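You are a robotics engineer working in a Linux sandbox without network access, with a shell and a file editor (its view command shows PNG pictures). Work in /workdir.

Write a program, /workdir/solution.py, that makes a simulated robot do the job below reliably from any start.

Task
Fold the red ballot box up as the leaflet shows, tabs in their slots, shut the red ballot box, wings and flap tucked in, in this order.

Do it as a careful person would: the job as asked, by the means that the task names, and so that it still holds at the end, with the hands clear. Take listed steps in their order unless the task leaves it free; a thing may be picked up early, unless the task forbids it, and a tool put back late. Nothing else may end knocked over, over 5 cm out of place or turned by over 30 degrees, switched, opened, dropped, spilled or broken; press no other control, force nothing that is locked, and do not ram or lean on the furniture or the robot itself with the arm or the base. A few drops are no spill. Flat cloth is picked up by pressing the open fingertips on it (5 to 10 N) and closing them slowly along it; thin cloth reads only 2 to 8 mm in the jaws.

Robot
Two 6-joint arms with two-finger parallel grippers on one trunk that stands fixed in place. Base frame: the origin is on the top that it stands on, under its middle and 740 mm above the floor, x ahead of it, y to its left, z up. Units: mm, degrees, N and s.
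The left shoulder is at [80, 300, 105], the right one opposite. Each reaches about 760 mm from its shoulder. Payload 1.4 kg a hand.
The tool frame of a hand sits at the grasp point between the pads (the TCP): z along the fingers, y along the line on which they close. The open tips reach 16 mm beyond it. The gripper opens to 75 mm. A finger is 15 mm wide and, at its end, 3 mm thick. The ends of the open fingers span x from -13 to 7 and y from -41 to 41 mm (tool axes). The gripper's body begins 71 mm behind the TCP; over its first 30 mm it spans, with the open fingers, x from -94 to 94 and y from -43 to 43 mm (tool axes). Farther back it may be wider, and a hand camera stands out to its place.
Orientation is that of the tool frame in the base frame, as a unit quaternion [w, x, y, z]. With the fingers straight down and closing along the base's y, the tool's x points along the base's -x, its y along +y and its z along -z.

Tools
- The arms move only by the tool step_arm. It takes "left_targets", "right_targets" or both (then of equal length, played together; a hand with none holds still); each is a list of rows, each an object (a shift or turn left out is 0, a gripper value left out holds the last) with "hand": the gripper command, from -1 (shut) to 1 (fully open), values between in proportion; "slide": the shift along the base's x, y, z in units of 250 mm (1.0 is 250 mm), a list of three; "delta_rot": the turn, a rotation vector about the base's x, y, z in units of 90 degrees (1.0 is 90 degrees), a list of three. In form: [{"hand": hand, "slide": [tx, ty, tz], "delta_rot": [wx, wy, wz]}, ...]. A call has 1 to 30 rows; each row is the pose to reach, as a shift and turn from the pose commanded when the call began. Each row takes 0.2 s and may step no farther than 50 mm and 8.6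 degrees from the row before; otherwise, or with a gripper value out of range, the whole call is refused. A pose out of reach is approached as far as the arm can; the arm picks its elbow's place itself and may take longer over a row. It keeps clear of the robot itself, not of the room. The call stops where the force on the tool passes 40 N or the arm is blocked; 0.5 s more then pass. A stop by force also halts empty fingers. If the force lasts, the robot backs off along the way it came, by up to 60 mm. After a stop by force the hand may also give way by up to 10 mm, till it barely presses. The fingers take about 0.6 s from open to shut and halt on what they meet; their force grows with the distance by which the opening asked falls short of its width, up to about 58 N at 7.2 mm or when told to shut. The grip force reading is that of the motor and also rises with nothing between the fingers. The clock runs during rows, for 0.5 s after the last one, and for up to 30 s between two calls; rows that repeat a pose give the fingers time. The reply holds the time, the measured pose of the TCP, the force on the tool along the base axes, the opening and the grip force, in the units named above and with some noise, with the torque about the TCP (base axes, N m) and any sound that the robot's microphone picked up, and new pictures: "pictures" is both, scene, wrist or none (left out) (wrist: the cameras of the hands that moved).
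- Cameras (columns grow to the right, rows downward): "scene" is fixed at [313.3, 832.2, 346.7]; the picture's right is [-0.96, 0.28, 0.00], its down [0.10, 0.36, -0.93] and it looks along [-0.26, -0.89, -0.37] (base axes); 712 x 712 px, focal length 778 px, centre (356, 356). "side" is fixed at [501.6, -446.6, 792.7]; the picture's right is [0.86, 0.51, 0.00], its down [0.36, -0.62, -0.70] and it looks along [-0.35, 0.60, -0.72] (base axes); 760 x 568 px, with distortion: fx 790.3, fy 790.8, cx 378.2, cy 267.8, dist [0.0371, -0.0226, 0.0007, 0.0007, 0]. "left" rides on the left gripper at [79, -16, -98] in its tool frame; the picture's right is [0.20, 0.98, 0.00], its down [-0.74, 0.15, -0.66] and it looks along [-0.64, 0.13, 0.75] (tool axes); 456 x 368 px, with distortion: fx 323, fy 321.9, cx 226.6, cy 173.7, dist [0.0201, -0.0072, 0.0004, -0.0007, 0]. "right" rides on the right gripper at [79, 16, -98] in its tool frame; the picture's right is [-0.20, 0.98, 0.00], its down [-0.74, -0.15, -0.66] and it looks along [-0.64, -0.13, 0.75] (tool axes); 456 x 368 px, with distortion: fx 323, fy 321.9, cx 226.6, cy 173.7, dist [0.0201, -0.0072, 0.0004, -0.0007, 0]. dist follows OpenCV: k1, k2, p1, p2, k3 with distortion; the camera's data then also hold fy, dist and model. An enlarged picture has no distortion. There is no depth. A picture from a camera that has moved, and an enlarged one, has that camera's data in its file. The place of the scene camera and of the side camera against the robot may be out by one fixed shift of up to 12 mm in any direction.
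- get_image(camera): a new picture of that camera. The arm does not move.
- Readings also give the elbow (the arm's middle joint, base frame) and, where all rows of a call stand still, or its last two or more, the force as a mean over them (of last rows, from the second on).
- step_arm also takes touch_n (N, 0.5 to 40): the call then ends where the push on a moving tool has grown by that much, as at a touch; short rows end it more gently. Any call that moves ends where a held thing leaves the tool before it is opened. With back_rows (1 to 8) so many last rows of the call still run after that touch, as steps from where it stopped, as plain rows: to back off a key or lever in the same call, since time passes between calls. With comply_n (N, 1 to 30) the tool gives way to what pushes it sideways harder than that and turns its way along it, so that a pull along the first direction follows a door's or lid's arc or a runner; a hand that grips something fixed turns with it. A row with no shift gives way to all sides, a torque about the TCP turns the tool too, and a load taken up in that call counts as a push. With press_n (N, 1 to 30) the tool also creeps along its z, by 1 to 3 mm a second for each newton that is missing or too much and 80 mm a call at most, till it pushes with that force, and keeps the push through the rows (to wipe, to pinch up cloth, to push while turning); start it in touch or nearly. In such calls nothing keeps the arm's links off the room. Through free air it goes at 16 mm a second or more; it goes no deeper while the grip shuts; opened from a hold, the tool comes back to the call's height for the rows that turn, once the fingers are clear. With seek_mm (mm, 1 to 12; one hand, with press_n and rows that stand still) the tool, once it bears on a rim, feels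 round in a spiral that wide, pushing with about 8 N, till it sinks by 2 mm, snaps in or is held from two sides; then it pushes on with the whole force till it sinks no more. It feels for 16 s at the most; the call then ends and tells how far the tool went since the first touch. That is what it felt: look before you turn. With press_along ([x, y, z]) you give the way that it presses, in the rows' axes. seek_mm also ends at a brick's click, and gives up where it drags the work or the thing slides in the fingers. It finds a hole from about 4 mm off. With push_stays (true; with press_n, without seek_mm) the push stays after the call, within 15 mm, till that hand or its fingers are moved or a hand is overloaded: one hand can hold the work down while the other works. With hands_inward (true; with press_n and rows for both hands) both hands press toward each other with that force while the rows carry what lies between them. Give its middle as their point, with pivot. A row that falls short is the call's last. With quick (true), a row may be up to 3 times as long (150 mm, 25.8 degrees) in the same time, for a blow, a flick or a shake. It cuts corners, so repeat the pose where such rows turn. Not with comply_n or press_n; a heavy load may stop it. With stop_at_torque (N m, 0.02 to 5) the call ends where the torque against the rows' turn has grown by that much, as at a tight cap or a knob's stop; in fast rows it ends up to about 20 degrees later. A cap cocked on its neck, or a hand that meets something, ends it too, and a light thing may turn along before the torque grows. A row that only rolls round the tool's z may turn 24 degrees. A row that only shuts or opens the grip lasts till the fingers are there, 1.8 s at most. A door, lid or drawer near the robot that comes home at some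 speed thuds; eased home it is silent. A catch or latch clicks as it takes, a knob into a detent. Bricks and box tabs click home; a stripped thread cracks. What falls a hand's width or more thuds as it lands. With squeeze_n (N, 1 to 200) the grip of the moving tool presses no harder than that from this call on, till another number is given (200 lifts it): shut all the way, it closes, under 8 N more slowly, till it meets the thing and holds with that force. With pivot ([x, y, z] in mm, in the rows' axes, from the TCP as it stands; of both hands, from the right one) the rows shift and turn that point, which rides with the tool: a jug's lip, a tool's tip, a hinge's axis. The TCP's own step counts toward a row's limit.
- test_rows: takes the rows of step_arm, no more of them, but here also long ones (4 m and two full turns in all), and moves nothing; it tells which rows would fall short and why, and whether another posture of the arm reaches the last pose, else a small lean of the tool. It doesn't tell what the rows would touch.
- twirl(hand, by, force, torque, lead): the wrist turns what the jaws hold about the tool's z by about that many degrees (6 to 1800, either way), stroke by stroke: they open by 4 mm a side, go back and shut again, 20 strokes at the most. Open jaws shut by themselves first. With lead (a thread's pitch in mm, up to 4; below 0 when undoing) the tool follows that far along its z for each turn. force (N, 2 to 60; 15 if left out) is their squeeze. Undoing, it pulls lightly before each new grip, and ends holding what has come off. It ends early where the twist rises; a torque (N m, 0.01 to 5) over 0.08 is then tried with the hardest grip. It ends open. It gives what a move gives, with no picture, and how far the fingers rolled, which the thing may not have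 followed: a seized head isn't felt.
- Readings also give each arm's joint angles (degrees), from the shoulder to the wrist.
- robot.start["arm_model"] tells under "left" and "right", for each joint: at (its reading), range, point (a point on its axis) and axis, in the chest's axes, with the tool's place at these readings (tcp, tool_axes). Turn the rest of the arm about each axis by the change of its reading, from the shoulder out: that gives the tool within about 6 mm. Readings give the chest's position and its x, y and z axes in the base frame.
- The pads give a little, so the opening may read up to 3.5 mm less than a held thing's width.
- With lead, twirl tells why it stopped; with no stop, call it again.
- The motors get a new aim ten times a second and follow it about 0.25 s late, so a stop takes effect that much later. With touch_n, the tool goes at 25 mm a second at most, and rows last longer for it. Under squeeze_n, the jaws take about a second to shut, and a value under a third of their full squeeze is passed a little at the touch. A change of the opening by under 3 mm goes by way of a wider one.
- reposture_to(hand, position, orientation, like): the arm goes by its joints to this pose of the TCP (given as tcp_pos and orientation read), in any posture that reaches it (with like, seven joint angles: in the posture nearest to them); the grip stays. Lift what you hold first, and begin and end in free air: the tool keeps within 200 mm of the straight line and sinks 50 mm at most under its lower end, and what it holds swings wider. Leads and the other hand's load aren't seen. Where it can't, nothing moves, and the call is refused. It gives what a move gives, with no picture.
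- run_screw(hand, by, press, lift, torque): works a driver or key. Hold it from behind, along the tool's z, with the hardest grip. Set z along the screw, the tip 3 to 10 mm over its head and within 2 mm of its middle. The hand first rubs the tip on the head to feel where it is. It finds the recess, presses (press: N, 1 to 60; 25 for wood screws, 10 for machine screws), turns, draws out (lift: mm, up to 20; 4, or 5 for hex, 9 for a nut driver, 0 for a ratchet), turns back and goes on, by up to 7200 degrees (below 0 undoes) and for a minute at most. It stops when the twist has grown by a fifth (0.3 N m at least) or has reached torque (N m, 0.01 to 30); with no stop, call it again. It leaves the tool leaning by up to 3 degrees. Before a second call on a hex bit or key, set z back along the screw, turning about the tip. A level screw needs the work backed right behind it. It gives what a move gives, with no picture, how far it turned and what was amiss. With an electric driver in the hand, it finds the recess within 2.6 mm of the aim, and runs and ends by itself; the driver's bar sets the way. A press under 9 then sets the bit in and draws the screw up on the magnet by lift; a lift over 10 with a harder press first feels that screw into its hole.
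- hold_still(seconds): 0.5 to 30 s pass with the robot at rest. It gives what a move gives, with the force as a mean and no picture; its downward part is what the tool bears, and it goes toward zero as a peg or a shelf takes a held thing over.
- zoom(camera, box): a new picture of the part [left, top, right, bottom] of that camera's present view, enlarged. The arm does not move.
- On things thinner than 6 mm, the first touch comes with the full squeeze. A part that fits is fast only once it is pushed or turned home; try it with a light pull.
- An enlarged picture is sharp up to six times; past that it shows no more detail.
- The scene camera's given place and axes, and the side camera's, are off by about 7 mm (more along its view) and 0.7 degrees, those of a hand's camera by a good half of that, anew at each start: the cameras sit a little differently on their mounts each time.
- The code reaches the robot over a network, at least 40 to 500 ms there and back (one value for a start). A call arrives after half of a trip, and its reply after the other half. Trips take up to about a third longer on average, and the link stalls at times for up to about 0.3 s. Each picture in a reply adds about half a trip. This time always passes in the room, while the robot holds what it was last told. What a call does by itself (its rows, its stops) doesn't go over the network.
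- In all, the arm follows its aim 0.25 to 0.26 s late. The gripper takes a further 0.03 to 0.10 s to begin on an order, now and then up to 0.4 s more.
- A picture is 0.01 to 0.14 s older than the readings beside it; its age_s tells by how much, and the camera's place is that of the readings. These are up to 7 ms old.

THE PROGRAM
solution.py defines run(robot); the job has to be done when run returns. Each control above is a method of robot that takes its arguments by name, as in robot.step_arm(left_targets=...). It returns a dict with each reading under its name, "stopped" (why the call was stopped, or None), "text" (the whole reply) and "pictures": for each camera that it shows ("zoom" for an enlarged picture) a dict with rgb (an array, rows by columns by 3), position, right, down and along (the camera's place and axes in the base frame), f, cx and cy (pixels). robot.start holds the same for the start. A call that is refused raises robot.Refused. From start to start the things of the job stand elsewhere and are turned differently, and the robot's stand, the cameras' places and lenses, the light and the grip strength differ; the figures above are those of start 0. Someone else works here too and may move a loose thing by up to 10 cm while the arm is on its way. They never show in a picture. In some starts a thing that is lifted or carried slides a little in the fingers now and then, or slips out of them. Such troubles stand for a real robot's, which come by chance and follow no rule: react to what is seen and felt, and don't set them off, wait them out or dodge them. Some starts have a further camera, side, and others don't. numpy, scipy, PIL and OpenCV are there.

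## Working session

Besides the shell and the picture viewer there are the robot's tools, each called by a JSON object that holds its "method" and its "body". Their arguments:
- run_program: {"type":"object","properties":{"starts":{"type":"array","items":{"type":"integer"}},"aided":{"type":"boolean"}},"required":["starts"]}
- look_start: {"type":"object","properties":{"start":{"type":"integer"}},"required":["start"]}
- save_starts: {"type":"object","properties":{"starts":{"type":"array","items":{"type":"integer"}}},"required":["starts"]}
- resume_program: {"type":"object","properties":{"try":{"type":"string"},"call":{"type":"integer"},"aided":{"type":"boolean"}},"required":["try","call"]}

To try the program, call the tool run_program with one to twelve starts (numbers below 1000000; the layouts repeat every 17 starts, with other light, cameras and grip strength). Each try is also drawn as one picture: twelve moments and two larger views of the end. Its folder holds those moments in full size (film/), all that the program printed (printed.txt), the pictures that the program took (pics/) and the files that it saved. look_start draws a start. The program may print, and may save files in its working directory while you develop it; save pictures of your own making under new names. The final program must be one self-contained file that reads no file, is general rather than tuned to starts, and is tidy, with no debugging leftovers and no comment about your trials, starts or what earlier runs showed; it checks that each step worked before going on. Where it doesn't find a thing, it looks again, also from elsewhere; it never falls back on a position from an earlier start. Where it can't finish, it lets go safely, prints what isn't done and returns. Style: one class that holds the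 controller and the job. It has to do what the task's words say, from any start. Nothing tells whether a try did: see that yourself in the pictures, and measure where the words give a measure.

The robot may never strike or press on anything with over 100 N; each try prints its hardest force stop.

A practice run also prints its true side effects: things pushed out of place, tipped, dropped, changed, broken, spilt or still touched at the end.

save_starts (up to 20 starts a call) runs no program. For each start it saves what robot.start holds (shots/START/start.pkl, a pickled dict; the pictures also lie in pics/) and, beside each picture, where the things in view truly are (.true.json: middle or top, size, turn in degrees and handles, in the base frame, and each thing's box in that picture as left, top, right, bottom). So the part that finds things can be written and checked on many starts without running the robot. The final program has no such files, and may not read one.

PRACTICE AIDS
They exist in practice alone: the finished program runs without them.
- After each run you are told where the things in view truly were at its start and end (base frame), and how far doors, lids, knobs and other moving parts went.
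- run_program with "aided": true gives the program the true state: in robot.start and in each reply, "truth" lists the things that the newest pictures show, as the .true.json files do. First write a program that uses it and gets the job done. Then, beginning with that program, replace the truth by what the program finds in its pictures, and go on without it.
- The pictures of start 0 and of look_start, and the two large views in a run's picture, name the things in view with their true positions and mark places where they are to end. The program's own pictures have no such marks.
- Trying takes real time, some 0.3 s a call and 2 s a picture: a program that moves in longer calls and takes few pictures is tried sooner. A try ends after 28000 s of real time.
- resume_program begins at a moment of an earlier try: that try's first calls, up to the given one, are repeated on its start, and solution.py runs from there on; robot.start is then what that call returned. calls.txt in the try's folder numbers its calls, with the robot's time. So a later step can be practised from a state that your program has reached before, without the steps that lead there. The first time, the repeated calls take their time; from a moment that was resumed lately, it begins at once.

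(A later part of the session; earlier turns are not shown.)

```bash
cd /workdir && sed -n 1,330p dev/c_ctl.py
```

```text
class Unfinished(Exception):
    """A step of the job could not be done."""


class BallotBoxJob:
    """Controller and job: calibrates on the blank, then folds the box step by step."""

    ARM_SPREAD = np.array([20, 12, 6, 0.4, 1.2, 0.2, 0.8, 0.8, 1.0, 3, 2, 4, 4, 4, 4, 0.6, 0.6, 0.6])
    CAMERA_SPREAD = np.array([8, 8, 8, 0.7, 0.7, 0.7])
    VIEWS = ((80, 50), (50, 64), (92, 22))  # a hand camera's heading from straight ahead, and its dip

    def __init__(self, robot):
        self.robot = robot
        self.reading = robot.start
        self.box = np.zeros(len(STATE))
        self.attempt = 0
        self.edge = np.inf                               # x of the table's far edge
        self.leaflet = np.array([0, 0, 0, np.inf])       # a plane that nothing may pass
        self.error = {h: np.zeros(18) for h in HANDS}    # stand, joint offsets, camera mount
        self.mount, self.eye, self.fixed = {}, {}, {}
        self.holder = self.handle = None                 # the hand that grips the front wall, and its pose there
        self.presser = None                              # the hand that keeps the box down by a side wall
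        self.rolling = None                              # the end whose side wall is being rolled
        self.clicks = dict.fromkeys(MARK, 0)             # how many tabs have clicked home at each end
        self.unsure = set()
        self.sent = {h: self.read_pose(h) for h in HANDS}
        self.first_joints = {h: self.joints(h) for h in HANDS}
        self.grip = {h: 75.0 for h in HANDS}
        self.load = {h: (np.zeros(3), np.zeros(3)) for h in HANDS}    # force, and where on the tool
        for name, picture in robot.start["pictures"].items():
            view = make_view(picture, name)
            if name in HANDS:
                p, r = chain(name, np.delete(robot.start["arm_model"][name]["at"], 2))[0]
                self.mount[name], self.eye[name] = ((view.given[0] - p) @ r, r.T @ view.given[1]), view
            else:
                self.fixed[name], self.error[name] = view, np.zeros(6)

    # ------------------------------------------------------------ readings

    def call(self, control, **arguments):
        reply = getattr(self.robot, control)(**arguments)
        if "left_tcp_pos" in reply:
            self.reading = reply
        if self.rolling:
            self.clicks[self.rolling] += "".join(re.findall("heard: .*", reply["text"])).count("click")
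        return reply

    @property
    def seated(self):
        """The ends whose tabs are in their slots."""
        return [end for end in MARK if self.clicks[end] >= 2]

    def read_pose(self, hand):
        r = Rotation.from_quat(np.roll(self.reading[hand + "_orientation"], -1)).as_matrix()
        return self.reading[hand + "_tcp_pos"] + TIP * r[:, 2], r

    def joints(self, hand):
        return joints_for(hand, self.read_pose(hand))

    def pose(self, hand):
        """Where the tool truly is, bent by what it pushes with."""
        q = self.joints(hand)
        return true_pose(hand, q, self.error[hand], sag(hand, q) - FLEX * torques(hand, q, *self.load[hand]))

    def opening(self, hand):
        return self.reading[hand + "_gripper_width"]

    def force(self, hand):
        """The force on the tool along the box's axes."""
        return np.array(self.reading.get(hand + "_mean force", self.reading[hand + "_contact_force"])) @ self.box_axes()

    def box_axes(self):
        return turn(z=self.box[3])

    def to_base(self, point):
        return self.box_axes() @ point + [self.box[0], self.box[1], 0]

    def to_box(self, point):
        return (point - np.array([self.box[0], self.box[1], 0])) @ self.box_axes()

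    def tip(self, hand):
        return self.to_box(self.pose(hand)[0])

    def state(self, angles=()):
        state = self.box.copy()
        for name, value in dict(angles).items():
            state[STATE[name]] = value
        return state

    def spot(self, panel, point, angles=()):
        """Place and axes of a point of the flat blank, in the box's axes, with some creases at other angles."""
        state = np.r_[np.zeros(6), self.state(angles)[6:]]
        r, p = (part[INDEX[panel]] for part in panel_frames(state))
        return r @ point + p, r

    def angle(self, name):
        return self.box[STATE[name]]

    # ------------------------------------------------------------ motion

    def aim(self, place, r, push=(0, 0, 0), grip=None, at=(0, 0, 0), angles=(), box=None, touch=()):
        """A waypoint in the box's axes: the place for the tool's point `at`, tool axes and the force to push with.

        The box may by then have other crease angles, or stand elsewhere (x, y, z, yaw)."""
        state = self.state(angles)
        state[:4] = state[:4] if box is None else box
        b = turn(z=state[3])
        return SimpleNamespace(pose=(b @ (place - r @ at) + [*state[:2], 0], b @ r), load=(b @ push, np.array(at)),
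                               grip=grip, state=state, touch=touch)

    def moved(self, aim, by, push=0.0, grip=None):
        """An aim shifted along the box's axes, with a share of its push."""
        return SimpleNamespace(pose=(aim.pose[0] + turn(z=aim.state[3]) @ by, aim.pose[1]), state=aim.state,
                               touch=aim.touch, load=(push * aim.load[0], aim.load[1]), grip=aim.grip if grip is None else grip)

    def backed(self, aim, distance):
        """An aim drawn back along the fingers, without its push."""
        return self.moved(aim, -distance * aim.pose[1][:, 2] @ turn(z=aim.state[3]))

    def command(self, hand, aim):
        """The motor angles to ask for, so that the soft arm gets to an aim."""
        q = motor_angles(hand, aim.pose, self.error[hand])
        return q + (GIVE + FLEX) * torques(hand, q, *aim.load)

    def move(self, step=25.0, hold=0, **ways):
        """Takes one or both hands through their waypoints, in step with each other."""
        ways = {h: w if isinstance(w, list) else [w] for h, w in ways.items()}
        self.drive({h: [(self.command(h, a), a.grip) for a in w] for h, w in ways.items()}, step, hold)
        for hand, way in ways.items():
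            self.load[hand] = way[-1].load

    def drive(self, ways, step=25.0, hold=0):
        """Plays lists of (motor angles, opening), straight in joint space between them."""
        rows, now = {h: [] for h in ways}, {h: joints_for(h, self.sent[h]) for h in ways}
        for k in range(max(map(len, ways.values()))):
            goals = {h: (np.clip(w[min(k, len(w) - 1)][0], LOW + 1, HIGH - 1), w[min(k, len(w) - 1)][1])
                     for h, w in ways.items()}
            count = 1
            for hand, (q, _) in goals.items():
                poses = [chain(hand, now[hand] + (q - now[hand]) * t)[0] for t in np.linspace(0, 1, 5)]
                for (p0, r0), (p1, r1) in zip(poses, poses[1:]):
                    count = max(count, int(4 * max(np.linalg.norm(p1 - p0) / step,
                                                   np.linalg.norm(turn_of(r1 @ r0.T)) / 7.5) + 0.999))
            for hand, (q, grip) in goals.items():
                self.grip[hand] = self.grip[hand] if grip is None else grip
                rows[hand] += [(now[hand] + (q - now[hand]) * (i + 1) / count, self.grip[hand]) for i in range(count)]
                now[hand] = q
        rows = {h: r + r[-1:] * hold for h, r in rows.items()}
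        for first in range(0, max(map(len, rows.values())), 30):
            targets = {}
            for hand, all_rows in rows.items():
                (p0, r0), part = self.sent[hand], [(chain(hand, q)[0], grip) for q, grip in all_rows[first:first + 30]]
                targets[hand + "_targets"] = [
                    {"slide": ((p - TIP * r[:, 2] - p0 + TIP * r0[:, 2]) / 250).tolist(),
                     "delta_rot": (turn_of(r @ r0.T) / 90).tolist(), "hand": float(np.clip(grip / 37.5 - 1, -1, 1))}
                    for (p, r), grip in part]
                self.sent[hand] = part[-1][0]
            reply = self.call("step_arm", **targets)
            if reply["stopped"] or "out of reach" in reply["text"]:
                rest = {h: [(joints_for(h, self.sent[h]), None)] for h in HANDS}
                self.sent, self.unsure = {h: self.read_pose(h) for h in HANDS}, set(HANDS)
                slid = re.search(r"row (\d+) \((\w+) hand\): the held thing left", reply["text"])
                if slid and slid[2] != self.holder:
                    self.drive({h: way for h, way in rest.items() if h not in rows} or rest, step, 1)
                    return self.drive({h: r[first + int(slid[1]) - 1:] for h, r in rows.items()}, step)
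                raise Unfinished(reply["stopped"] or "a pose was out of reach")

    def shapes(self, hand, q, opening, asked=None):
        """An arm as it truly stands, and as the robot's own guard takes it to stand."""
        return (arm_shape(hand, q, opening, self.error[hand]),
                arm_shape(hand, q if asked is None else asked, opening, np.zeros(12)))

    def shape(self, hand):
        return [np.vstack(parts) for parts in self.shapes(hand, self.joints(hand), self.opening(hand))]

    def sweep(self, hand, way):
        """The shape of an arm all along a way."""
        along = [self.shapes(hand, motor_angles(hand, a.pose, self.error[hand]), a.grip or 0) for a in way[::-2]]
        return [np.vstack(sum(parts, ())) for parts in zip(*along)]

    def off_leaflet(self, points):
        return self.leaflet[3] - points @ self.leaflet[:3]

    def rooms(self, hand, q, opening, frames, other, touch=None, asked=None):
        """How far an arm keeps from its own root, the stand, the other arm, the table, the card and its own axis.

        At work the fingers need less room, and none from the panels that they are to touch."""
        shapes = self.shapes(hand, q, opening, asked)
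        own = [(gap(tool, root) + 3, gap(np.vstack([middle, tool]), STAND_BALLS) + 3, gap(np.vstack([root, middle, tool]), rest))
               for (root, middle, tool), rest in zip(shapes, other)]
        outer = np.vstack(shapes[0][:0:-1])
        size, slack = outer[:, 3], np.zeros(len(outer))
        if touch is not None:
            slack[:2 * len(FINGER_SKIN)] = np.tile(np.minimum(2.2 + FINGER_SKIN[:, 2] / 36, 1), 2)
        table = np.where(outer[:, 0] > self.edge, np.hypot(outer[:, 0] - self.edge, outer[:, 2].clip(0)), outer[:, 2])
        table = np.minimum(table + 35 * slack, self.off_leaflet(outer[:, :3]))
        card = np.minimum(card_distance(frames, outer[:, :3], [n for n in NAMES if n not in (touch or ())]) + 8 * slack,
                          card_distance(frames, outer[:, :3], touch or ()) + 35 * slack)
        return np.array([*np.min(own, 0), (table - size).min(), (card - size).min(), wrist_reach(q) - 35])

    def room(self, hand, way, other, floor=-np.inf):
        """The least room along a way; the count ends once it is under the floor."""
        least = np.inf
        for aim in way[-1:] + way[:-1]:
            q, asked = motor_angles(hand, aim.pose, self.error[hand]), self.command(hand, aim)
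            least = min(least, 3 * joint_room(q), 3 * joint_room(asked) + 6)
            if least > floor:
                least = min(least, *self.rooms(hand, q, aim.grip or 0, panel_frames(aim.state), other, aim.touch, asked))
            if least <= floor:
                break
        return least

    def roomiest(self, hand, ways, other=None, enough=25):
        """The first of some ways that has room enough, or else the one with the most room."""
        other, best, most = self.shape(OTHER[hand]) if other is None else other, None, 3 - 3 * min(self.attempt, 2)
        for way in ways:
            room = self.room(hand, way, other, most)
            if room > most:
                best, most = way, room
            if most >= enough:
                break
        if best is None:
            raise Unfinished(f"the {hand} hand has no room to work")
        return best

    def give_way(self, hand, way):
        """Sends an idle hand home if it is near a way of the other one."""
        if gap(self.shape(hand)[0], self.sweep(OTHER[hand], way)[0]) < 70:
            self.travel(hand, HOME)

    def follow(self, hand, way, within=2.0, tries=4, offset=np.zeros(3), free=(1, 1, 1)):
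        """Goes through aims and corrects, along the free axes, for what the soft arm lacks; gives the last correction."""
        way = way if isinstance(way, list) else [way]
        for k, aim in enumerate(way + way[-1:] * tries):
            self.move(hold=1, **{hand: self.moved(aim, offset, 1)})
            lack = (aim.pose[0] - self.pose(hand)[0]) @ turn(z=aim.state[3]) * free
            self.trace(hand, aim, lack, offset)
            if k >= len(way) - 1 and (np.linalg.norm(lack) < within or np.linalg.norm(self.force(hand)) > 31):
                break
            offset = np.clip(offset + 0.8 * np.clip(lack, -12, 12), -25, 25)
        return offset

    def travel(self, hand, goal, grip=None, margin=20, hold=0):
        """Takes a hand through free air to an aim or to motor angles."""
        if isinstance(goal, SimpleNamespace):
            goal, grip = motor_angles(hand, goal.pose, self.error[hand]), goal.grip
        start, grip = joints_for(hand, self.sent[hand]), self.grip[hand] if grip is None else grip
        goal, frames, other = np.clip(goal, LOW + 1, HIGH - 1), panel_frames(self.box), self.shape(OTHER[hand])
        opening = min(grip, self.grip[hand])
        ends = [(q, self.rooms(hand, q, opening, frames, other)) for q in (start, goal)]

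        def is_free(q):
            need = np.min([room - 3 + 0.15 * np.linalg.norm((q - end) * SWEEP) for end, room in ends], 0)
            return (self.rooms(hand, q, opening, frames, other) > np.minimum(need, margin)).all()

        way = free_way(start, goal, is_free)
        if way is None:
            raise Unfinished(f"there is no free way for the {hand} hand")
        self.load[hand] = np.zeros((2, 3))
        way = [start] * (2 if opening < self.grip[hand] - 10 else 0) + [q for q in way for _ in range(2)]
        self.drive({hand: [(q, opening) for q in way[:-1]] + [(goal, grip)] * (3 if grip > opening else 1)}, 45, hold)
        if hand in self.unsure:
            self.take_over(hand, self.sent[hand])

    def take_over(self, hand, pose):
        """Sets the commanded pose, which the robot does not tell, to a known one near the hand."""
        p, r = self.sent[hand] = pose
        self.call("reposture_to", hand=hand, position=(p - TIP * r[:, 2]).tolist(),
                  orientation=np.roll(Rotation.from_matrix(r).as_quat(), 1).tolist())
        self.unsure.discard(hand)

    # ------------------------------------------------------------ looking

    def camera_pose(self, view, error=None):
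        error = self.error[view.camera] if error is None else error
        if view.camera not in HANDS:
            return view.given[0] + error[:3], view.given[1] @ turn(*error[3:])
        p, r = true_pose(view.camera, view.joints[view.camera], error, view.bent)
        place, look = self.mount[view.camera]
        return p + r @ (place + error[12:15]), r @ look @ turn(*error[15:])

    def note_robot(self, view):
        """Stores with a view how the robot stood."""
        view.joints = {h: self.joints(h) for h in HANDS}
        view.openings = {h: self.opening(h) for h in HANDS}
        if view.camera in HANDS:
            hand, (place, look) = view.camera, self.mount[view.camera]
            r = view.given[1] @ look.T
            q = view.joints[hand] = joints_for(hand, (view.given[0] - r @ place, r))
            view.bent = sag(hand, q) - FLEX * torques(hand, q, *self.load[hand])
        self.mask_robot(view, self.error)
        return view

    def mask_robot(self, view, errors):
        view.rods, view.hands = list(STAND), []
        for hand, q in view.joints.items():
            own, margin = hand == view.camera, 7 if errors[hand].any() else 18
            view.hands.append((true_pose(hand, q, errors[hand], view.bent if own else None), view.openings[hand],
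                               5 if own else margin))
            view.rods += [(a, b, size + margin - 3) for a, b, size in arm_rods(hand, q, errors[hand])[:9 if own else 12]]

    def picture(self, camera):
        return self.note_robot(make_view(self.call("get_image", camera=camera)["pictures"][camera], camera))

    def watch_ways(self, hand, heading, dip):
        """Aims at which the hand's camera overlooks the box, those nearest to a direction first."""
        place, look = self.mount[hand]
        camera = axes(look @ (0, -sind(6), cosd(6)), look[:, 1])
        wanted, *others = (self.box_axes().T @ turn(z=-SIGN[hand] * h) @ (cosd(d), 0, -sind(d))
                           for h, d in [(heading, dip), *product(range(0, 360, 20), (26, 38, 50, 62, 74))])
        for along in [wanted] + sorted(others, key=lambda a: -a @ wanted):
            for far, roll in product((370, 310, 430), sorted(range(-150, 181, 30), key=abs)):
                r = turn(*(SIGN[hand] * roll * along)) @ axes(along, np.array([0, 0, 1.0])) @ camera.T
                yield [self.aim((0, 15, 40) - far * along, r, grip=75, at=place)]

    def watch(self, hand, viewpoint):
        """Takes a free hand to where its camera overlooks the box."""
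        other = [balls + (0, 0, 0, 35) for balls in self.shape(OTHER[hand])]
        aim = self.roomiest(hand, self.watch_ways(hand, *viewpoint), other, 30)[0]
        if np.linalg.norm((self.command(hand, aim) - self.joints(hand)) * SWEEP) > 70:
            self.travel(hand, aim, hold=2)

    def overlook(self, viewpoint):
        """Views from the fixed cameras, and from the free hands once they are out of the way."""
        free = [hand for hand in HANDS if hand not in (self.holder, self.presser)]
        for hand in sorted(free, key=lambda h: self.tip(h)[2]):
            with suppress(Unfinished):
                self.watch(hand, viewpoint)
        return [self.picture(camera) for camera in (*free, *self.fixed)]
```

```bash
cd /workdir && sed -n 330,590p dev/c_ctl.py; cat dev/off.py /tmp/sim.py /tmp/e9.py dev/exp.py
```

```text
        return [self.picture(camera) for camera in (*free, *self.fixed)]

    def spread(self, creases):
        """How far each part of the box's state may be from what is expected; the named creases may be anywhere."""
        shift = 4 if self.presser else 10 if self.holder else 30
        spread = {**dict.fromkeys(NAMES[1:], 3), "x": shift, "y": shift, "yaw": shift / 2, "front": 0 if self.holder else 10,
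                  "back": 8, "lid": 8, "back ear+": 6, "back ear-": 6, **dict.fromkeys(creases, ANYWHERE)}
        for end in self.seated:
            spread.update(dict.fromkeys(side_panels(end), 0), front=min(2, spread["front"]), back=4)
        return np.array([spread.get(name, 0) for name in STATE], float)

    def rating(self, views, state, spread):
        """How much of the red the box covers in a state, less what it covers of the rest and how unlikely the state is."""
        if state[STATE["back"]] + state[STATE["lid"]] > 183:
            return -np.inf
        frames = panel_frames(state)
        return (sum(view.votes[covered(view, view.pose, frames)].sum() for view in views)
                - 60 * np.log1p(((state - self.box) / spread.clip(1e-3)) ** 2).sum())

    def settle(self, views, state, spread):
        """Shifts the box and turns its large panels for as long as the rating rises."""
        steps = np.diag([1, 1] + [0.5] * (len(STATE) - 2))
        moves = [steps[STATE[name]] for name in ("x", "y", "yaw", "front", "back", "lid", "flap", "back ear+", "back ear-")
                 if spread[STATE[name]] > 3 or name == "yaw"] + [steps[STATE["back"]] - steps[STATE["lid"]]]
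        best = self.rating(views, state, spread)
        for size, move, side in product((24, 12, 12, 6, 6, 3, 3), moves, (1, -1)):
            while (value := self.rating(views, state + side * size * move, spread)) > best:
                state, best = state + side * size * move, value
        return state

    def scan(self, views, state, spread):
        """Tries all angles of the creases that may be anywhere; the edges tell where the red alone does not."""
        for crease in NAMES[1:]:
            if spread[STATE[crease]] < ANYWHERE or crease.startswith(("top", "inner")):
                continue
            borne = np.isin(RIM[:, 0], [INDEX[name] for name in borne_by(crease)])
            options = sorted(crease_options(state, crease, spread), key=lambda option: self.rating(views, option, spread))
            state = max([state] + options[-32:], key=lambda option: self.rating(views, option, spread) + 60 * (option is state)
                        + sum(edge_rating(view, view.pose, panel_frames(option), RIM[borne], RIM[~borne]) for view in views))
        return state

    def fit_box(self, views, start, spread):
        """Fits the box's state to the edges in views; each camera may be off by a little."""
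        n, free = len(STATE), spread == ANYWHERE
        slack = np.ravel([np.repeat((2.5, 0.6) if view.camera in HANDS else (1.0, 0.05), 3) for view in views])

        def model(x):
            frames = panel_frames(x[:n])
            return [((v.pose[0] + e[:3], v.pose[1] @ turn(*e[3:])), frames) for v, e in zip(views, x[n:].reshape(-1, 6))]

        fit = fit_edges(views, model, np.r_[start, 0 * slack], np.r_[np.where(free, start, self.box), 0 * slack],
                        np.r_[np.where(free, 6, spread), slack], (10, 6, 3, 3), 0.08)
        sought, agreed = (np.bincount(np.concatenate(panels), minlength=len(NAMES)) for panels in zip(
            *((m.sought, m.panel[agree]) for m, agree in zip(fit.matches, fit.agree))))
        fit.x, fit.agreement, fit.least = fit.x[:n], agreed.sum() / max(100, sought.sum()), ((agreed + 5) / (sought + 5)).min()
        fit.rating = self.rating(views, fit.x - np.eye(n)[STATE["lid"]], spread) + EDGE_WORTH * (agreed - 0.35 * sought).sum()
        return fit

    def see_box(self, views, creases):
        """The best fit to some views; where the named creases do not explain them, the box or any other crease has moved."""
        for view in views:
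            view.pose = self.camera_pose(view)
            view.votes = red_votes(view, view.pose, self.to_base((0, 0, 30)))
        best = None
        for loose, moved in ((creases, False), (creases, True), (NAMES[1:], False)):
            spread = self.spread(loose)
            state = self.settle(views, self.box if moved else self.scan(views, self.box, spread), spread)
            fit = self.fit_box(views, self.scan(views, state, spread), spread)
            state = self.scan(views, fit.x, spread)
            if state is not fit.x:
                fit = max(fit, self.fit_box(views, state, spread), key=lambda f: f.rating)
            if best is None or fit.rating > best.rating + 600:
                best = fit
            if best.agreement > 0.8 and best.least > 0.3:
                break
        return best

    def look(self, creases=()):
        """Finds how the box stands and is folded, after a step that has moved some creases, the first one above all."""
        views = []
        for end in self.seated:
            self.expect(zip(side_panels(end), ROLLED))
        for viewpoint in self.VIEWS[::-1 if "lid" in creases[:1] else 1]:
            views = [view for view in views if view.camera in HANDS] + self.overlook(viewpoint)
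            fit = self.see_box(views, creases)
            if fit.agreement > 0.75 and fit.doubt[:2].max() < 2.8 and all(fit.doubt[STATE[c]] < 2.2 for c in creases[:1]):
                break
        if fit.agreement < 0.55:
            raise Unfinished("the box is not to be made out")
        self.box = fit.x

    # ------------------------------------------------------------ calibration

    def find_blank(self):
        """Finds the flat blank with the fixed cameras; failing that, with the hands' cameras too."""
        for viewpoint in (None, *self.VIEWS):
            views = self.overlook(viewpoint) if viewpoint else [self.picture(camera) for camera in self.fixed]
            score, (x, y, yaw) = search_blank(views, [self.camera_pose(v) for v in views])
            self.box[[0, 1, 3]] = (x, y, yaw) if score > 0.4 else (200, 0, 90)
            if score > 0.4:
                return
        raise Unfinished("the blank is nowhere to be seen")

    def lies_still(self):
        """Whether the fixed cameras still show the blank where it was."""
        views, frames = [self.picture(camera) for camera in self.fixed], panel_frames(self.box)
        matches = [match_edges(view, self.camera_pose(view), frames, 3) for view in views]
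        return sum((abs(m.offset) < 1.5).sum() for m in matches) > 0.7 * sum(len(m.sought) for m in matches)

    def survey_aims(self, hand):
        """Varied postures from which the hand's camera sees much of the blank."""
        s, frames, random = SIGN[hand], panel_frames(self.box), np.random.default_rng(0)
        view = self.eye[hand]
        place, look = self.mount[hand]
        options = []
        for _ in range(1500):
            tip = self.to_base([random.uniform(-130, 130), random.uniform(-120, 100), random.uniform(50, 150)])
            r = (turn(z=np.degrees(np.arctan2(tip[1] - 300 * s, tip[0] - 60))) @ turn(y=random.uniform(-45, 15))
                 @ turn(x=random.uniform(-45, 45)) @ turn(z=random.uniform(-100, 100)) @ DOWN)
            q = joints_for(hand, (tip, r))
            if joint_room(q) < 10 or s * tip[1] < -70 or not self.is_roomy(hand, q):
                continue
            view.rods, view.hands = STAND, [((tip, r), 0, 5)]
            pixels = silhouette(view, (tip + r @ place, r @ look), frames, RIM[::3]).pixels
            if len(pixels) > 30:
                options.append((np.sqrt(len(pixels)) * np.linalg.det(np.cov(pixels.T)) ** 0.25, q))
            if len(options) >= 90:
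                break
        options = [q for _, q in sorted(options, key=lambda o: -o[0])[:45]]
        chosen = options[:1]
        while len(chosen) < min(8, len(options)):
            chosen.append(max(options, key=lambda q: min(np.linalg.norm((q - c) * [2, 2, 2, 1.5, 1.5, 0.6])
                                                         for c in chosen)))
        return chosen[:1] + sorted(chosen[1:], key=lambda q: q[5])

    def is_roomy(self, hand, q):
        """Whether the uncalibrated hand stays over the blank, well above it and away from the robot."""
        root, middle, tool = arm_shape(hand, q, 0, self.error[hand])
        depth = self.to_box(tool[:, :3])[:, 1]
        return ((tool[:, 2] - tool[:, 3]).min() > 40 and gap(tool, root) > 25 and depth.max() < 230
                and depth.min() > -260 and gap(np.vstack([middle, tool]), STAND_BALLS) > 40)

    def calibrate(self):
        """Finds the errors of arms and cameras, and the blank's place, from pictures of the flat blank."""
        for hand in HANDS:
            self.take_over(hand, (self.sent[hand][0] + [-20, 0, 10], self.sent[hand][1]))
        for _ in range(4):
            self.error = {name: 0 * error for name, error in self.error.items()}
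            self.find_blank()
            views, apexes = [self.picture(camera) for camera in self.fixed], []
            self.adjust(views, [], (14, 9, 5, 3))
            if all(self.survey(hand, views, apexes) for hand in HANDS) and np.median(self.adjust(views, apexes, (5, 3, 3))) > 0.7:
                return
        raise Unfinished("the arms could not be calibrated on the blank")

    def survey(self, hand, views, apexes):
        """Gathers a hand's views of the blank and of its own fingertips; tells whether they can be used."""
        for q in self.survey_aims(hand):
            with suppress(Unfinished):
                self.travel(hand, q, 0, 30, hold=2)
                self.add_view(views, self.picture(hand))
        enough = sum(view.camera == hand for view in views) > 3
        if enough:
            with suppress(Unfinished):
                apexes += self.see_fingertips(hand, views)
        self.travel(hand, HOME, 0)
        return enough and self.lies_still()

    def misread(self, hand, error):
        """How far an arm's errors put the tool from its first reading, which is good to a few millimetres."""
        q = self.first_joints[hand]
        return (true_pose(hand, q, error)[0] - chain(hand, q)[0][0]) / 2

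    def add_view(self, views, view):
        """Brings a hand's view into the calibration of its arm."""
        hand, pose, frames = view.camera, self.camera_pose(view), panel_frames(self.box)
        du, dv = np.degrees(picture_shift(view, pose, frames, 36 if self.error[hand].any() else 54) / view.focal)

        def moved(x):
            return pose[0] + x[:3], pose[1] @ turn(*x[3:])

        def follow(x):
            p, r = moved(x)
            tool = r @ (self.mount[hand][1] @ turn(*self.error[hand][15:])).T
            k = HANDS.index(hand)
            view.hands[k] = ((p - tool @ (self.mount[hand][0] + self.error[hand][12:15]), tool), *view.hands[k][1:])

        fit = fit_edges([view], lambda x: [(moved(x), frames)], [0, 0, 0, dv, -du, 0], np.zeros(6),
                        np.array([10, 10, 10, 4, 4, 4.0]), (16, 12, 8, 5, 3, 3), before=follow)
        if fit.share[0] < 0.6:
            return
        views.append(view)
        view.match = match_edges(view, moved(fit.x), frames, 2)
        own = [v for v in views if v.camera == hand]

        def errors(x):
            return np.concatenate([edge_errors(v, self.camera_pose(v, x), frames, v.match) / 3 for v in own]
                                  + [x / self.ARM_SPREAD, self.misread(hand, x)])

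        x = self.error[hand].copy()
        for _ in range(3):
            base = errors(x)
            x -= np.linalg.lstsq(np.column_stack([(errors(x + d) - base) / 0.02 for d in 0.02 * np.eye(18)]), base,
                                 rcond=None)[0]
        self.error[hand] = x

    def see_fingertips(self, hand, views):
        """Pixels of the fingertips, open and shut, seen against the plain floor of the blank."""
        end = np.sign(self.to_box(SHOULDER[hand])[0])
        aim = self.roomiest(hand, ([self.aim((10 * end, y, 42), turn(z=roll) @ axes((0, -lean, -1), (0, -1, 0)), grip=75)]
                                   for roll in (0, 180, 30, -30, 150, -150, 60, -60, 120, -120, 90, -90)
                                   for lean, y in product((0.45, 0.25), (0, -20))), enough=32)[0]
        found = []
        for grip, sides in ((75, (1, -1)), (0, (0,))):
            aim.grip = grip
            self.travel(hand, aim, hold=5)
            view = self.picture(hand)
            views.append(view)
            p, r = self.pose(hand)
            for side in sides:
                point = np.array([5.7, side * (self.opening(hand) / 2 + 1.1), -0.5])
                guess, behind = project(view, self.camera_pose(view), p + np.array([point, point - [0, 0, 8]]) @ r.T)
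                apex = finger_apex(view, guess, unit(guess - behind))
                if apex is not None:
                    found.append((view, point, apex))
        return found

    def adjust(self, views, apexes, reaches):
        """One fit of the blank's place and all errors to all views; gives the share of the outline found in each."""
        names = sorted({v.camera for v in views})
        spreads = [self.ARM_SPREAD if c in HANDS else self.CAMERA_SPREAD for c in names]
        cuts = np.cumsum([3] + [len(s) for s in spreads])

        def errors_of(x):
            return {**self.error, **dict(zip(names, np.split(x, cuts)[1:]))}

        def model(x):
            state, errors = np.zeros(len(STATE)), errors_of(x)
            state[[0, 1, 3]] = x[:3]
            frames = panel_frames(state)
            return [(self.camera_pose(v, errors[v.camera]), frames) for v in views]

        def tool_errors(x):
            out = [np.zeros(0)] + [self.misread(hand, errors_of(x)[hand]) for hand in HANDS if hand in names]
            for view, point, pixel in apexes:
                error, (place, look) = errors_of(x)[view.camera], self.mount[view.camera]
                out.append((project(view, (place + error[12:15], look @ turn(*error[15:])), point) - pixel) / 0.5)
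            return np.concatenate(out)

        def mask(x):
            for view in views:
                self.mask_robot(view, errors_of(x))

        x = np.concatenate([self.box[[0, 1, 3]]] + [self.error[c] for c in names])
        fit = fit_edges(views, model, x, np.r_[x[:3], np.zeros(len(x) - 3)], np.concatenate([[50, 50, 20]] + spreads),
                        reaches, extra=tool_errors, before=mask)
        self.box[[0, 1, 3]], self.error = fit.x[:3], errors_of(fit.x)
        return fit.share

"offline run of the built solution.py on an ideal robot (needs a checkpoint blob); args: layout [edge]"
import sys,numpy as np
G={};exec(open('/workdir/solution.py').read(),G)
from scipy.spatial.transform import Rotation
D=G['Dev'];G['OFFLINE']=True
L=[(216,196,118),(133,-30,78),(182,-31,110),(138,46,86),(127,11,-83),(218,98,114),(186,63,111),(189,48,68),(216,-7,73),(214,124,72),(173,-49,54),(186,17,80),(155,-46,103),(164,-16,77),(164,55,109),(158,-35,79),(167,83,89),(130,0,-60),(130,20,-112),(140,-40,-72)]
def call(s,control,**a):
    s.n+=1;r=dict(s.reading);r.update(text='',stopped=None)
    if s.rolling and s.grip[G['HANDS'][s.rolling>0]]==7: s.clicks[s.rolling]=2
    if control=='step_arm': r['t']+=.5+.2*len(list(a.values())[0])
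    for h in G['HANDS']:
        p,R=s.sent[h]
        if getattr(s,'want',{}).get(h) is not None:
            pose,load=s.want[h];q=G['motor_angles'](h,pose,s.error[h])+G['FLEX']*G['torques'](h,G['motor_angles'](h,pose,s.error[h]),*load);p,R=G['chain'](h,q)[0]
        r[h+'_tcp_pos']=p-16*R[:,2];r[h+'_orientation']=np.roll(Rotation.from_matrix(R).as_quat(),1);r[h+'_gripper_width']=max(s.grip[h],2.5)
    s.reading=r;return r
D.call=call;D.force=lambda s,h:np.array([0,0,9.]);D.close=D.snap=D.show=D.picture=D.cheat=D.check=lambda *a,**k:None
old,oldt,oldi=D.move,D.travel,D.__init__
def move(s,*a,**k):
    s.want=getattr(s,'want',{})
    for h in G['HANDS']:
        if h in k: w=k[h][-1] if isinstance(k[h],list) else k[h];s.want[h]=(w.pose,w.load)
    old(s,*a,**k)
def travel(s,h,*a,**k):
    s.want=getattr(s,'want',{});s.want[h]=None;oldt(s,h,*a,**k)
def init(s,r):
    oldi(s,r)
    if len(sys.argv)>1: s.box[[0,1,3]]=L[int(sys.argv[1])];s.error={k:0*v for k,v in s.error.items()}
D.move=move;D.travel=travel;D.__init__=init
def edge(s): s.edge=float(sys.argv[2]) if len(sys.argv)>2 else 300
D.find_table_edge=edge
class R: start={}
G['run'](R())
import sys;sys.argv=['x']
src=open('/workdir/dev/off.py').read().replace("G['run'](R())","");exec(src);G2=dict(G);G2.pop('R',0);globals().update({k:v for k,v in G2.items() if k not in('R','D')})
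s=D(R())
def rep(hand,way,o):
    Q=np.array([motor_angles(hand,a.pose,s.error[hand]) for a in way]);J=np.minimum(Q-LOW,HIGH-Q).min(0)
    Rr=np.array([s.rooms(hand,q,a.grip or 0,panel_frames(a.state),o,a.touch,s.command(hand,a)) for a,q in zip(way,Q)]).min(0)
    return f"room {s.room(hand,way,o):.0f} J{ints(J)} R{ints(Rr.clip(None,99))} {ints([s.room(hand,[a],o) for a in way])}"
def near(hand,a):
    q=motor_angles(hand,a.pose,s.error[hand]);t=np.vstack(s.shapes(hand,q,a.grip or 0)[0][1:]);fr=panel_frames(a.state)
    d={n:(card_distance(fr,t[:,:3],[n])-t[:,3]) for n in NAMES if n not in a.touch};n=min(d,key=lambda n:d[n].min());return f'{short(n)}{d[n].min():.0f}'
exec(open('/tmp/sim.py').read())
from multiprocessing import Pool
s.error={k:0*v for k,v in s.error.items()};s.attempt=0
s.leaflet=np.array([.974,.225,-.5,427])
def best(hand,ways,o,enough=16):
    m=-30
    for w in ways:
        m=max(m,s.room(hand,w,o,m))
        if m>=enough: break
    return m
def one(a):
    hand,x,y,yaw=a;end=-SIGN[hand];e=MARK[end];sg=SIGN[hand]
    s.box[:]=0;s.box[[0,1,3]]=x,y,yaw;s.expect({'front':90,'back':85,'lid':-8,'back ear+':-35,'back ear-':-35})
    w=s.carry_way(OTHER[hand],[s.box[:4]],45*sg,-33*sg,-50)
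    hr=w[0].room;w[0].grip=2;o=s.sweep(OTHER[hand],w);R=[hr]
    if hr<6: return a,R
    R.append(best(hand,s.ear_ways('front',end,162),o,9));s.expect({'front ear'+e:88})
    R.append(best(hand,s.ear_ways('back',end,45),o));s.expect({'back ear'+e:17})
    R.append(best(hand,s.ear_ways('back',end,162),o,9));s.expect({'back ear'+e:86})
    R.append(best(hand,s.side_ways(end),o));s.expect({'outer'+e:42})
    R.append(best(hand,s.roll_ways(end),o));s.expect(zip(side_panels(end),ROLLED));s.expect({'back':91,'lid':-10})
    R.append(best(hand,s.wing_ways(end),o,14))
    return a,R
with Pool(2) as p:
    for a,R in p.imap(one,[('left',x,y,yaw) for x in (238,222,206) for y in (-5,-35) for yaw in (-105,-97,-89)]+[('right',238,5,-75),('right',225,5,-75),('right',225,25,-83)]): print(a,ints(R),flush=True)
def run(robot):
    s=Dev(robot)
    try:
        if not STATE_BLOB: s.setup()
        if OFFLINE: s.first=s.survey_place()
        s.fold_up(s.first);s.shut(s.first);end='DONE'
    except Unfinished as e: end='UNFINISHED '+str(e)
    except Exception: print(traceback.format_exc());end='CRASH'
    print(end);builtins.print(end,'n',s.n,'t',s.reading['t'],'real',round(time.time()-s.t0))
```

```bash
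cd /workdir && ls shots/ shots/4 shots/4/pics 2>/dev/null; cat shots/4/pics/*scene*.true.json 2>/dev/null | head -60; cat dev/devkit.py
```

```text
shots/:
0
1
10
11
12
13
14
15
16
2
3
4
5
6
7
8
9

shots/4:
pics
start.pkl

shots/4/pics:
000_left.json
000_left.png
000_left.true.json
000_right.json
000_right.png
000_right.true.json
000_scene.json
000_scene.png
000_scene.true.json
000_side.json
000_side.png
000_side.true.json
{"time_s": 0.0, "things": [{"name": "red ballot box", "centre": [127.0, 11.0, 2.0], "size": [196.0, 113.0, 3.0], "yaw": -83.0, "tilt": 0, "foot_top_z": [0.0, 3.0], "box": [304, 421, 443, 508]}, {"name": "red ballot box left lid wing", "centre": [287.0, 142.0, 2.0], "handles": [[295.0, 166.0, 2.0]], "moves": "turns", "axis": [0.99, 0.12, 0.0], "pivot": [288.0, 119.0, 2.0], "now": 0.0, "shut_open": [90.0, 0.0], "box": [222, 416, 280, 449]}, {"name": "red ballot box left back ear", "centre": [198.0, 141.0, 2.0], "handles": [[192.0, 160.0, 2.0]], "moves": "turns", "axis": [0.99, 0.12, 0.0], "pivot": [203.0, 116.0, 2.0], "now": 0.0, "shut_open": [90.0, 0.0], "box": [249, 448, 304, 480]}, {"name": "loudspeaker", "centre": [463.0, -500.0, 76.0], "size": [110.0, 130.0, 152.0], "yaw": -90.0, "tilt": 0, "foot_top_z": [0.0, 152.0], "box": [481, 208, 578, 321]}, {"name": "white plug", "centre": [335.0, -501.0, 7.0], "size": [15.0, 15.0, 69.0], "yaw": -90.0, "tilt": 90, "foot_top_z": [-3.0, 17.0], "box": [565, 316, 580, 323]}, {"name": "red ballot box left inner wall", "centre": [103.0, 209.0, 2.0], "handles": [[100.0, 232.0, 2.0]], "moves": "turns", "axis": [0.99, 0.12, 0.0], "pivot": [106.0, 178.0, 2.0], "now": 0.0, "shut_open": [90.0, 0.0], "box": [229, 487, 313, 547]}, {"name": "red ballot box right lid wing", "centre": [314.0, -77.0, 2.0], "handles": [[328.0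, -98.0, 2.0]], "moves": "turns", "axis": [-0.99, -0.12, 0.0], "pivot": [309.0, -54.0, 2.0], "now": 0.0, "shut_open": [90.0, 0.0], "box": [340, 376, 394, 406]}, {"name": "red ballot box left wall top", "centre": [107.0, 175.0, 2.0], "moves": "turns", "axis": [0.99, 0.12, 0.0], "pivot": [107.0, 171.0, 2.0], "now": 0.0, "shut_open": [90.0, 0.0], "box": [258, 485, 317, 528]}, {"name": "ballot box leaflet", "centre": [511.0, 115.0, 133.0], "size": [420.0, 193.0, 265.0], "yaw": -77.0, "tilt": 0, "foot_top_z": [0.0, 265.0], "box": [17, 166, 338, 440]}, {"name": "red ballot box left outer wall", "centre": [111.0, 140.0, 2.0], "moves": "turns", "axis": [0.99, 0.12, 0.0], "pivot": [115.0, 109.0, 2.0], "now": -0.0, "shut_open": [90.0, 0.0], "box": [259, 467, 364, 528]}, {"name": "red ballot box right back ear", "centre": [227.0, -97.0, 2.0], "handles": [[226.0, -117.0, 2.0]], "moves": "turns", "axis": [-0.99, -0.12, 0.0], "pivot": [226.0, -72.0, 2.0], "now": -0.0, "shut_open": [90.0, 0.0], "box": [391, 399, 446, 421]}, {"name": "red ballot box lid", "centre": [301.0, 32.0, 2.0], "moves": "turns", "axis": [0.12, -0.99, 0.0], "pivot": [245.0, 26.0, 2.0], "now": -0.0, "shut_open": [90.0, 0.0], "box": [234, 380, 385, 445]}, {"name": "red ballot box tuck flap", "centre": [382.0, 42.0, 2.0], "handles": [[402.0, 45.0, 2.0]], "moves": "turns", "axis": [0.12, -0.99, 0.0], "pivot": [354.0, 39.0, 2.0], "now": -0.0, "shut_open": [90.0, 0.0], "box": [221, 371, 332, 414]}, {"name": "red ballot box right inner wall", "centre": [151.0, -186.0, 2.0], "handles": [[154.0, -210.0, 2.0]], "moves": "turns", "axis": [-0.99, -0.12, 0.0], "pivot": [147.0, -156.0, 2.0], "now": 0.0, "shut_open": [90.0, 0.0], "box": [462, 397, 550, 437]}, {"name": "red ballot box right wall top", "centre": [147.0, -152.0, 2.0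], "moves": "turns", "axis": [-0.99, -0.12, 0.0], "pivot": [146.0, -149.0, 2.0], "now": 0.0, "shut_open": [90.0, 0.0], "box": [459, 407, 521, 438]}, {"name": "red ballot box back wall", "centre": [214.0, 22.0, 2.0], "moves": "turns", "axis": [0.12, -0.99, 0.0], "pivot": [183.0, 18.0, 2.0], "now": -0.0, "shut_open": [90.0, 0.0], "box": [276, 405, 421, 467]}]}
import pickle, base64, zlib, time, traceback
from PIL import Image
np.set_printoptions(precision=1, suppress=True, linewidth=200)
TN={'front wall':'front','back wall':'back','lid':'lid','tuck flap':'flap'}
for w,e in (('right','+'),('left','-')):
    TN.update({w+' front ear':'front ear'+e,w+' back ear':'back ear'+e,w+' outer wall':'outer'+e,w+' wall top':'top'+e,w+' inner wall':'inner'+e,w+' lid wing':'wing'+e})
def short(n): return {'front':'F','back':'B','lid':'L','flap':'P'}.get(n) or (''.join(w[0] for w in n.split())+n[-1])
def ints(v): return '['+','.join(f'{x:.0f}' for x in v)+']'
OFFLINE=False
import builtins
def print(*a,**k):
    if OFFLINE: builtins.print(*a,**k)
    else:
        with open('log.txt','a') as f: builtins.print(*a,file=f)
class Dev(BallotBoxJob):
    def __init__(s,robot):
        s.n=0;s.truth={};s.t0=time.time();s.fresh=set();s.seen=set()
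        if STATE_BLOB:
            s.__dict__.update(pickle.loads(zlib.decompress(base64.b64decode(STATE_BLOB))));s.robot=robot;s.t0=time.time();s.__dict__.setdefault('rolling',None);s.__dict__.setdefault('leaflet',np.array([0,0,0,np.inf]));s.clicks=s.clicks if isinstance(s.__dict__.get('clicks'),dict) else {e:2*(e in s.__dict__.get('seated',())) for e in MARK};s.__dict__.setdefault('edge',np.inf);s.__dict__.setdefault('holder',None);s.__dict__.setdefault('presser',None);s.__dict__.setdefault('unsure',set(HANDS))
        else: super().__init__(robot)
        s.note(robot.start)
    def note(s,r):
        if r.get('truth'): s.fresh=set()
        for x in r.get('truth') or []:
            if x['name'].startswith('red ballot box'): s.truth[TN.get(x['name'][15:],x['name'][15:])]=x;s.fresh.add(TN.get(x['name'][15:],''));s.seen.add(TN.get(x['name'][15:],''))
    def call(s,control,**a):
        s.n+=1;r=super().call(control,**a);s.note(r)
        extra=[l for l in r['text'].split('\n') if not l.startswith(('chest','taken','t:','left_','right_')) and 'times;' not in l and 'joints allow' not in l and 'stops so far' not in l]
        if extra: print('TEXT',s.n,extra)
        return r
    def drive(s,ways,*a,**k):
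        for h,w in ways.items():
            for q,g in w:
                if joint_room(q)<1: print('LIMIT',s.n+1,h,ints(q));break
        return super().drive(ways,*a,**k)
    def true_state(s):
        t=s.truth;x=s.box.copy()
        for n in NAMES[1:]:
            if n in t: x[STATE[n]]=t[n]['now']
        x[:2]=t['']['centre'][:2];x[3]=t['']['yaw']
        if 'outer+' in s.fresh and 'outer-' in s.fresh:
            u=np.array(t['outer+']['pivot'])-t['outer-']['pivot'];x[3]=np.degrees(np.arctan2(u[1],u[0]))
        return x
    def gauge(s):
        "offset between my frame and the truth"
        t=s.true_state();s.dyaw=s.box[3]-t[3];s.dpos=s.box[:3]-turn(z=s.dyaw)@t[:3]
    def cheat(s):
        t=s.true_state();t[:3]=turn(z=s.dyaw)@t[:3]+s.dpos;t[3]+=s.dyaw;s.box=t
    def show(s,tag,hands=HANDS):
        t=s.true_state() if s.truth else s.box
        a=' '.join(f"{short(n)}={t[STATE[n]]:.0f}"+('' if n in s.fresh else '?') for n in NAMES[1:] if abs(t[STATE[n]])>1.5 and not(n[:4]=='wing' and 85<t[STATE[n]]<93 and tag[0]==' ') and not(n=='front' and 88<t[STATE[n]]<92) and not(n[-1] in '+-' and n[:4]!='wing' and t[STATE['top'+n[-1]]]>79 and t[STATE['inner'+n[-1]]]>93 and tag!='seat'))
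        b=s.truth.get('',{})
        print(f"{tag}#{s.n}",' '.join(f"{h[0].upper()}{ints(s.tip(h))}f{ints(s.force(h))}g{s.opening(h):.0f}" for h in hands),ints(b.get('centre',s.box[:2])),f"{t[3]:.0f}/{b.get('tilt',0)}",a if a!=getattr(s,'last_a',0) else '');s.last_a=a
    def keep(s,name,view,state=None,overlay=True):
        im=view.rgb.copy()
        if overlay:
            for u in silhouette(view,s.camera_pose(view),panel_frames(s.box if state is None else state)).pixels: cv2.circle(im,tuple(np.round(u).astype(int).tolist()),1,(0,255,255),-1)
        Image.fromarray(im).save(f'v{s.n:03d}_{name}_{view.camera}.jpg',quality=88)
    def snap(s,name,*cams,overlay=False):
        for c in cams or s.fixed: s.keep(name,s.picture(c),overlay=overlay)
    def check(s,name):
        d={k:v for k,v in s.__dict__.items() if k not in('robot','views','fit')};d['reading']={k:v for k,v in s.reading.items() if k!='pictures'}
        for k in('eye','fixed'): d[k]={c:SimpleNamespace(**{a:b for a,b in v.__dict__.items() if a not in('rgb','excess','red')}) for c,v in d[k].items()}
        pickle.dump(d,open(f'ck_{name}.pkl','wb'))
    def roomiest(s,hand,ways,other=None,*a,**k):
        t=time.time();w=super().roomiest(hand,ways,other,*a,**k);o=s.shape(OTHER[hand]) if other is None else other
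        R=np.array([[3*joint_room(q),*s.rooms(hand,q,a.grip or 0,panel_frames(a.state),o,a.touch,s.command(hand,a))] for a in w for q in [motor_angles(hand,a.pose,s.error[hand])]])
        r=turn(z=-w[-1].state[3])@w[-1].pose[1]
        if R.min()<18: print(' plan',hand,ints(R.min(0)),'z',ints(100*r[:,2]),'x',ints(100*r[:,0]),'q',ints(s.command(hand,w[-1])),f'{time.time()-t:.1f}s')
        return w
    def picture(s,cam):
        v=super().picture(cam);v.n=s.n;return v
    def see_box(s,views,creases):
        s.views=views;s.fit=super().see_box(views,creases);s.nsee+=1;return s.fit
    def look(s,creases=()):
        if OFFLINE: s.overlook(s.VIEWS[-1 if 'lid' in creases[:1] else 0]);return
        s.seen=set();before=s.box.copy();s.nsee=0;t0=time.time()
        try: super().look(creases)
        finally:
            if s.nsee:
                f=s.fit;true=None;err=''
                if s.truth:
                    t=s.box.copy();s.box=f.x.copy();s.cheat();true=s.box;s.box=t;e=f.x-true;e[3]=(e[3]+180)%360-180
                    for end in '+-': e[STATE['top'+end]]+=e[STATE['inner'+end]];e[STATE['inner'+end]]=0
                    err=' '.join(f'{short(n) if n in NAMES else n}{e[i]:+.0f}' for n,i in STATE.items() if abs(e[i])>(1.5 if n=='yaw' else 3))
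                    s.fresh=s.seen;s.show('look',[h for h in(s.holder,s.presser) if h])
                else: print(f'look#{s.n}',' '.join(f'{short(n) if n in NAMES else n}={f.x[i]:.0f}' for n,i in STATE.items() if abs(f.x[i])>3))
                print(f' see x{s.nsee} ag{f.agreement:.2f} least{f.least:.2f} {time.time()-t0:.0f}s',('ERR '+err) if err else '')
                pickle.dump(dict(views=[SimpleNamespace(**{a:b for a,b in v.__dict__.items() if a not in('rgb','excess','red','votes')}) for v in s.views],true=true,found=f.x,fresh=s.seen,before=before,creases=creases,holder=s.holder,presser=s.presser,tilt=s.truth.get('',{}).get('tilt',0),error=s.error,mount=s.mount,seated=set(s.seated)),open(f'look_{s.n:03d}.pkl','wb'))
    def attain(s,lack,creases,done,step,tries=3):
        def st():
            s.check(f'{s.n:03d}');print('STEP',lack,creases,'t',s.reading['t'],'real',round(time.time()-s.t0));step()
        super().attain(lack,creases,done,st,tries)
    def follow(s,hand,*a,**k):
        o=super().follow(hand,*a,**k)
        return o
    verbose=1
    def trace(s,hand,aim,lack,offset):
        if s.verbose and not OFFLINE:
            if s.verbose>1: s.snap('t',s.cam)
            s.show(f' lack{ints(lack)}off{ints(offset)}',[hand])
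    cam='side'
    def audit(s,hand,aims,tag=''):
        "clearances of aims: joints, root, mast, other arm, table, card"
        other=s.shape(OTHER[hand]);fr=panel_frames(s.box);g=s.grip[hand]
        for a in aims:
            g=g if a.grip is None else a.grip
            q=motor_angles(hand,a.pose,s.error[hand]);print(tag,ints(s.command(hand,a)),ints(s.rooms(hand,q,g,fr,other)))
    def close(s,name,cam,point,mm=30):
        "zoomed picture round a point given in box axes"
        if cam in HANDS:
            p,r=s.pose(cam);place,look=s.mount[cam];e=s.error[cam];pose=(p+r@(place+e[12:15]),r@look@turn(*e[15:]));v=s.eye[cam]
        else: v=s.fixed[cam];pose=s.camera_pose(v)
        w=s.to_base(np.asarray(point,float));u=project(v,pose,w);h=v.size/v.size[0]*mm*v.focal[0]/np.linalg.norm(w-pose[0]);u=np.clip(u,h,v.size-h)
        r=s.call('zoom',camera=cam,box=[int(x) for x in(*(u-h),*(u+h))])
        im=(255*(r['pictures']['zoom']['rgb']/255.)**.6).astype(np.uint8);Image.fromarray(im).save(f'v{s.n:03d}_{name}_{cam}.jpg',quality=88)
    def point(s,hand,at):
        p,r=s.pose(hand);return s.to_box(p+r@at)
    def lies_still(s):
        r=super().lies_still();print('still',r,s.n,s.truth.get('',{}).get('centre'));return r
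    def find_blank(s):
        super().find_blank();print('found',s.box[:4],s.truth.get('',{}).get('centre'),list(s.fixed))
    def adjust(s,views,apexes,reaches):
        r=super().adjust(views,apexes,reaches);print('share',np.round(r,2).tolist(),'apexes',len(apexes));return r
    def setup(s):
        s.calibrate();print(s.box[:4],{k:v for k,v in s.error.items()})
        if s.truth: s.gauge();print('gauge',s.dpos,s.dyaw)
        s.first=s.survey_place();s.check('cal')
```

{"method": "look_start", "body": {"start": 4}}

```text
t: 0.0
left_tcp_pos: [304.7, 297.0, 129.6]
left_orientation: [-0.007, -0.002, 1.0, -0.002]
left_contact_force: [0.0, -0.1, -0.4]
left_moment: [-0.02, 0.03, 0.0]
left_gripper_width: 74.8
left_grip_force: 0.1
left_joint angles: [0.5, 4.3, 0.0, 99.2, 77.3, 89.8, 0.7]
left_elbow: [101.5, 300.4, 371.8]
right_tcp_pos: [398.8, -297.0, 126.9]
right_orientation: [-0.01, -0.008, 1.0, 0.003]
right_contact_force: [-0.3, 0.0, 0.4]
right_moment: [0.0, 0.0, 0.0]
right_gripper_width: 75.0
right_grip_force: 0.0
right_joint angles: [0.4, 26.2, 0.0, 72.0, 83.0, 89.7, -0.4]
right_elbow: [198.5, -300.9, 341.7]
chest position: [0.1, -0.0, 105.0]
chest axes: [[1.0, 0.0, 0.0], [0.0, 1.0, 0.0], [0.0, 0.0, 1.0]]
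pictures: runs/063_start4/pics/000_scene.png, runs/063_start4/pics/000_right.png, runs/063_start4/pics/000_left.png, runs/063_start4/pics/000_side.png
```

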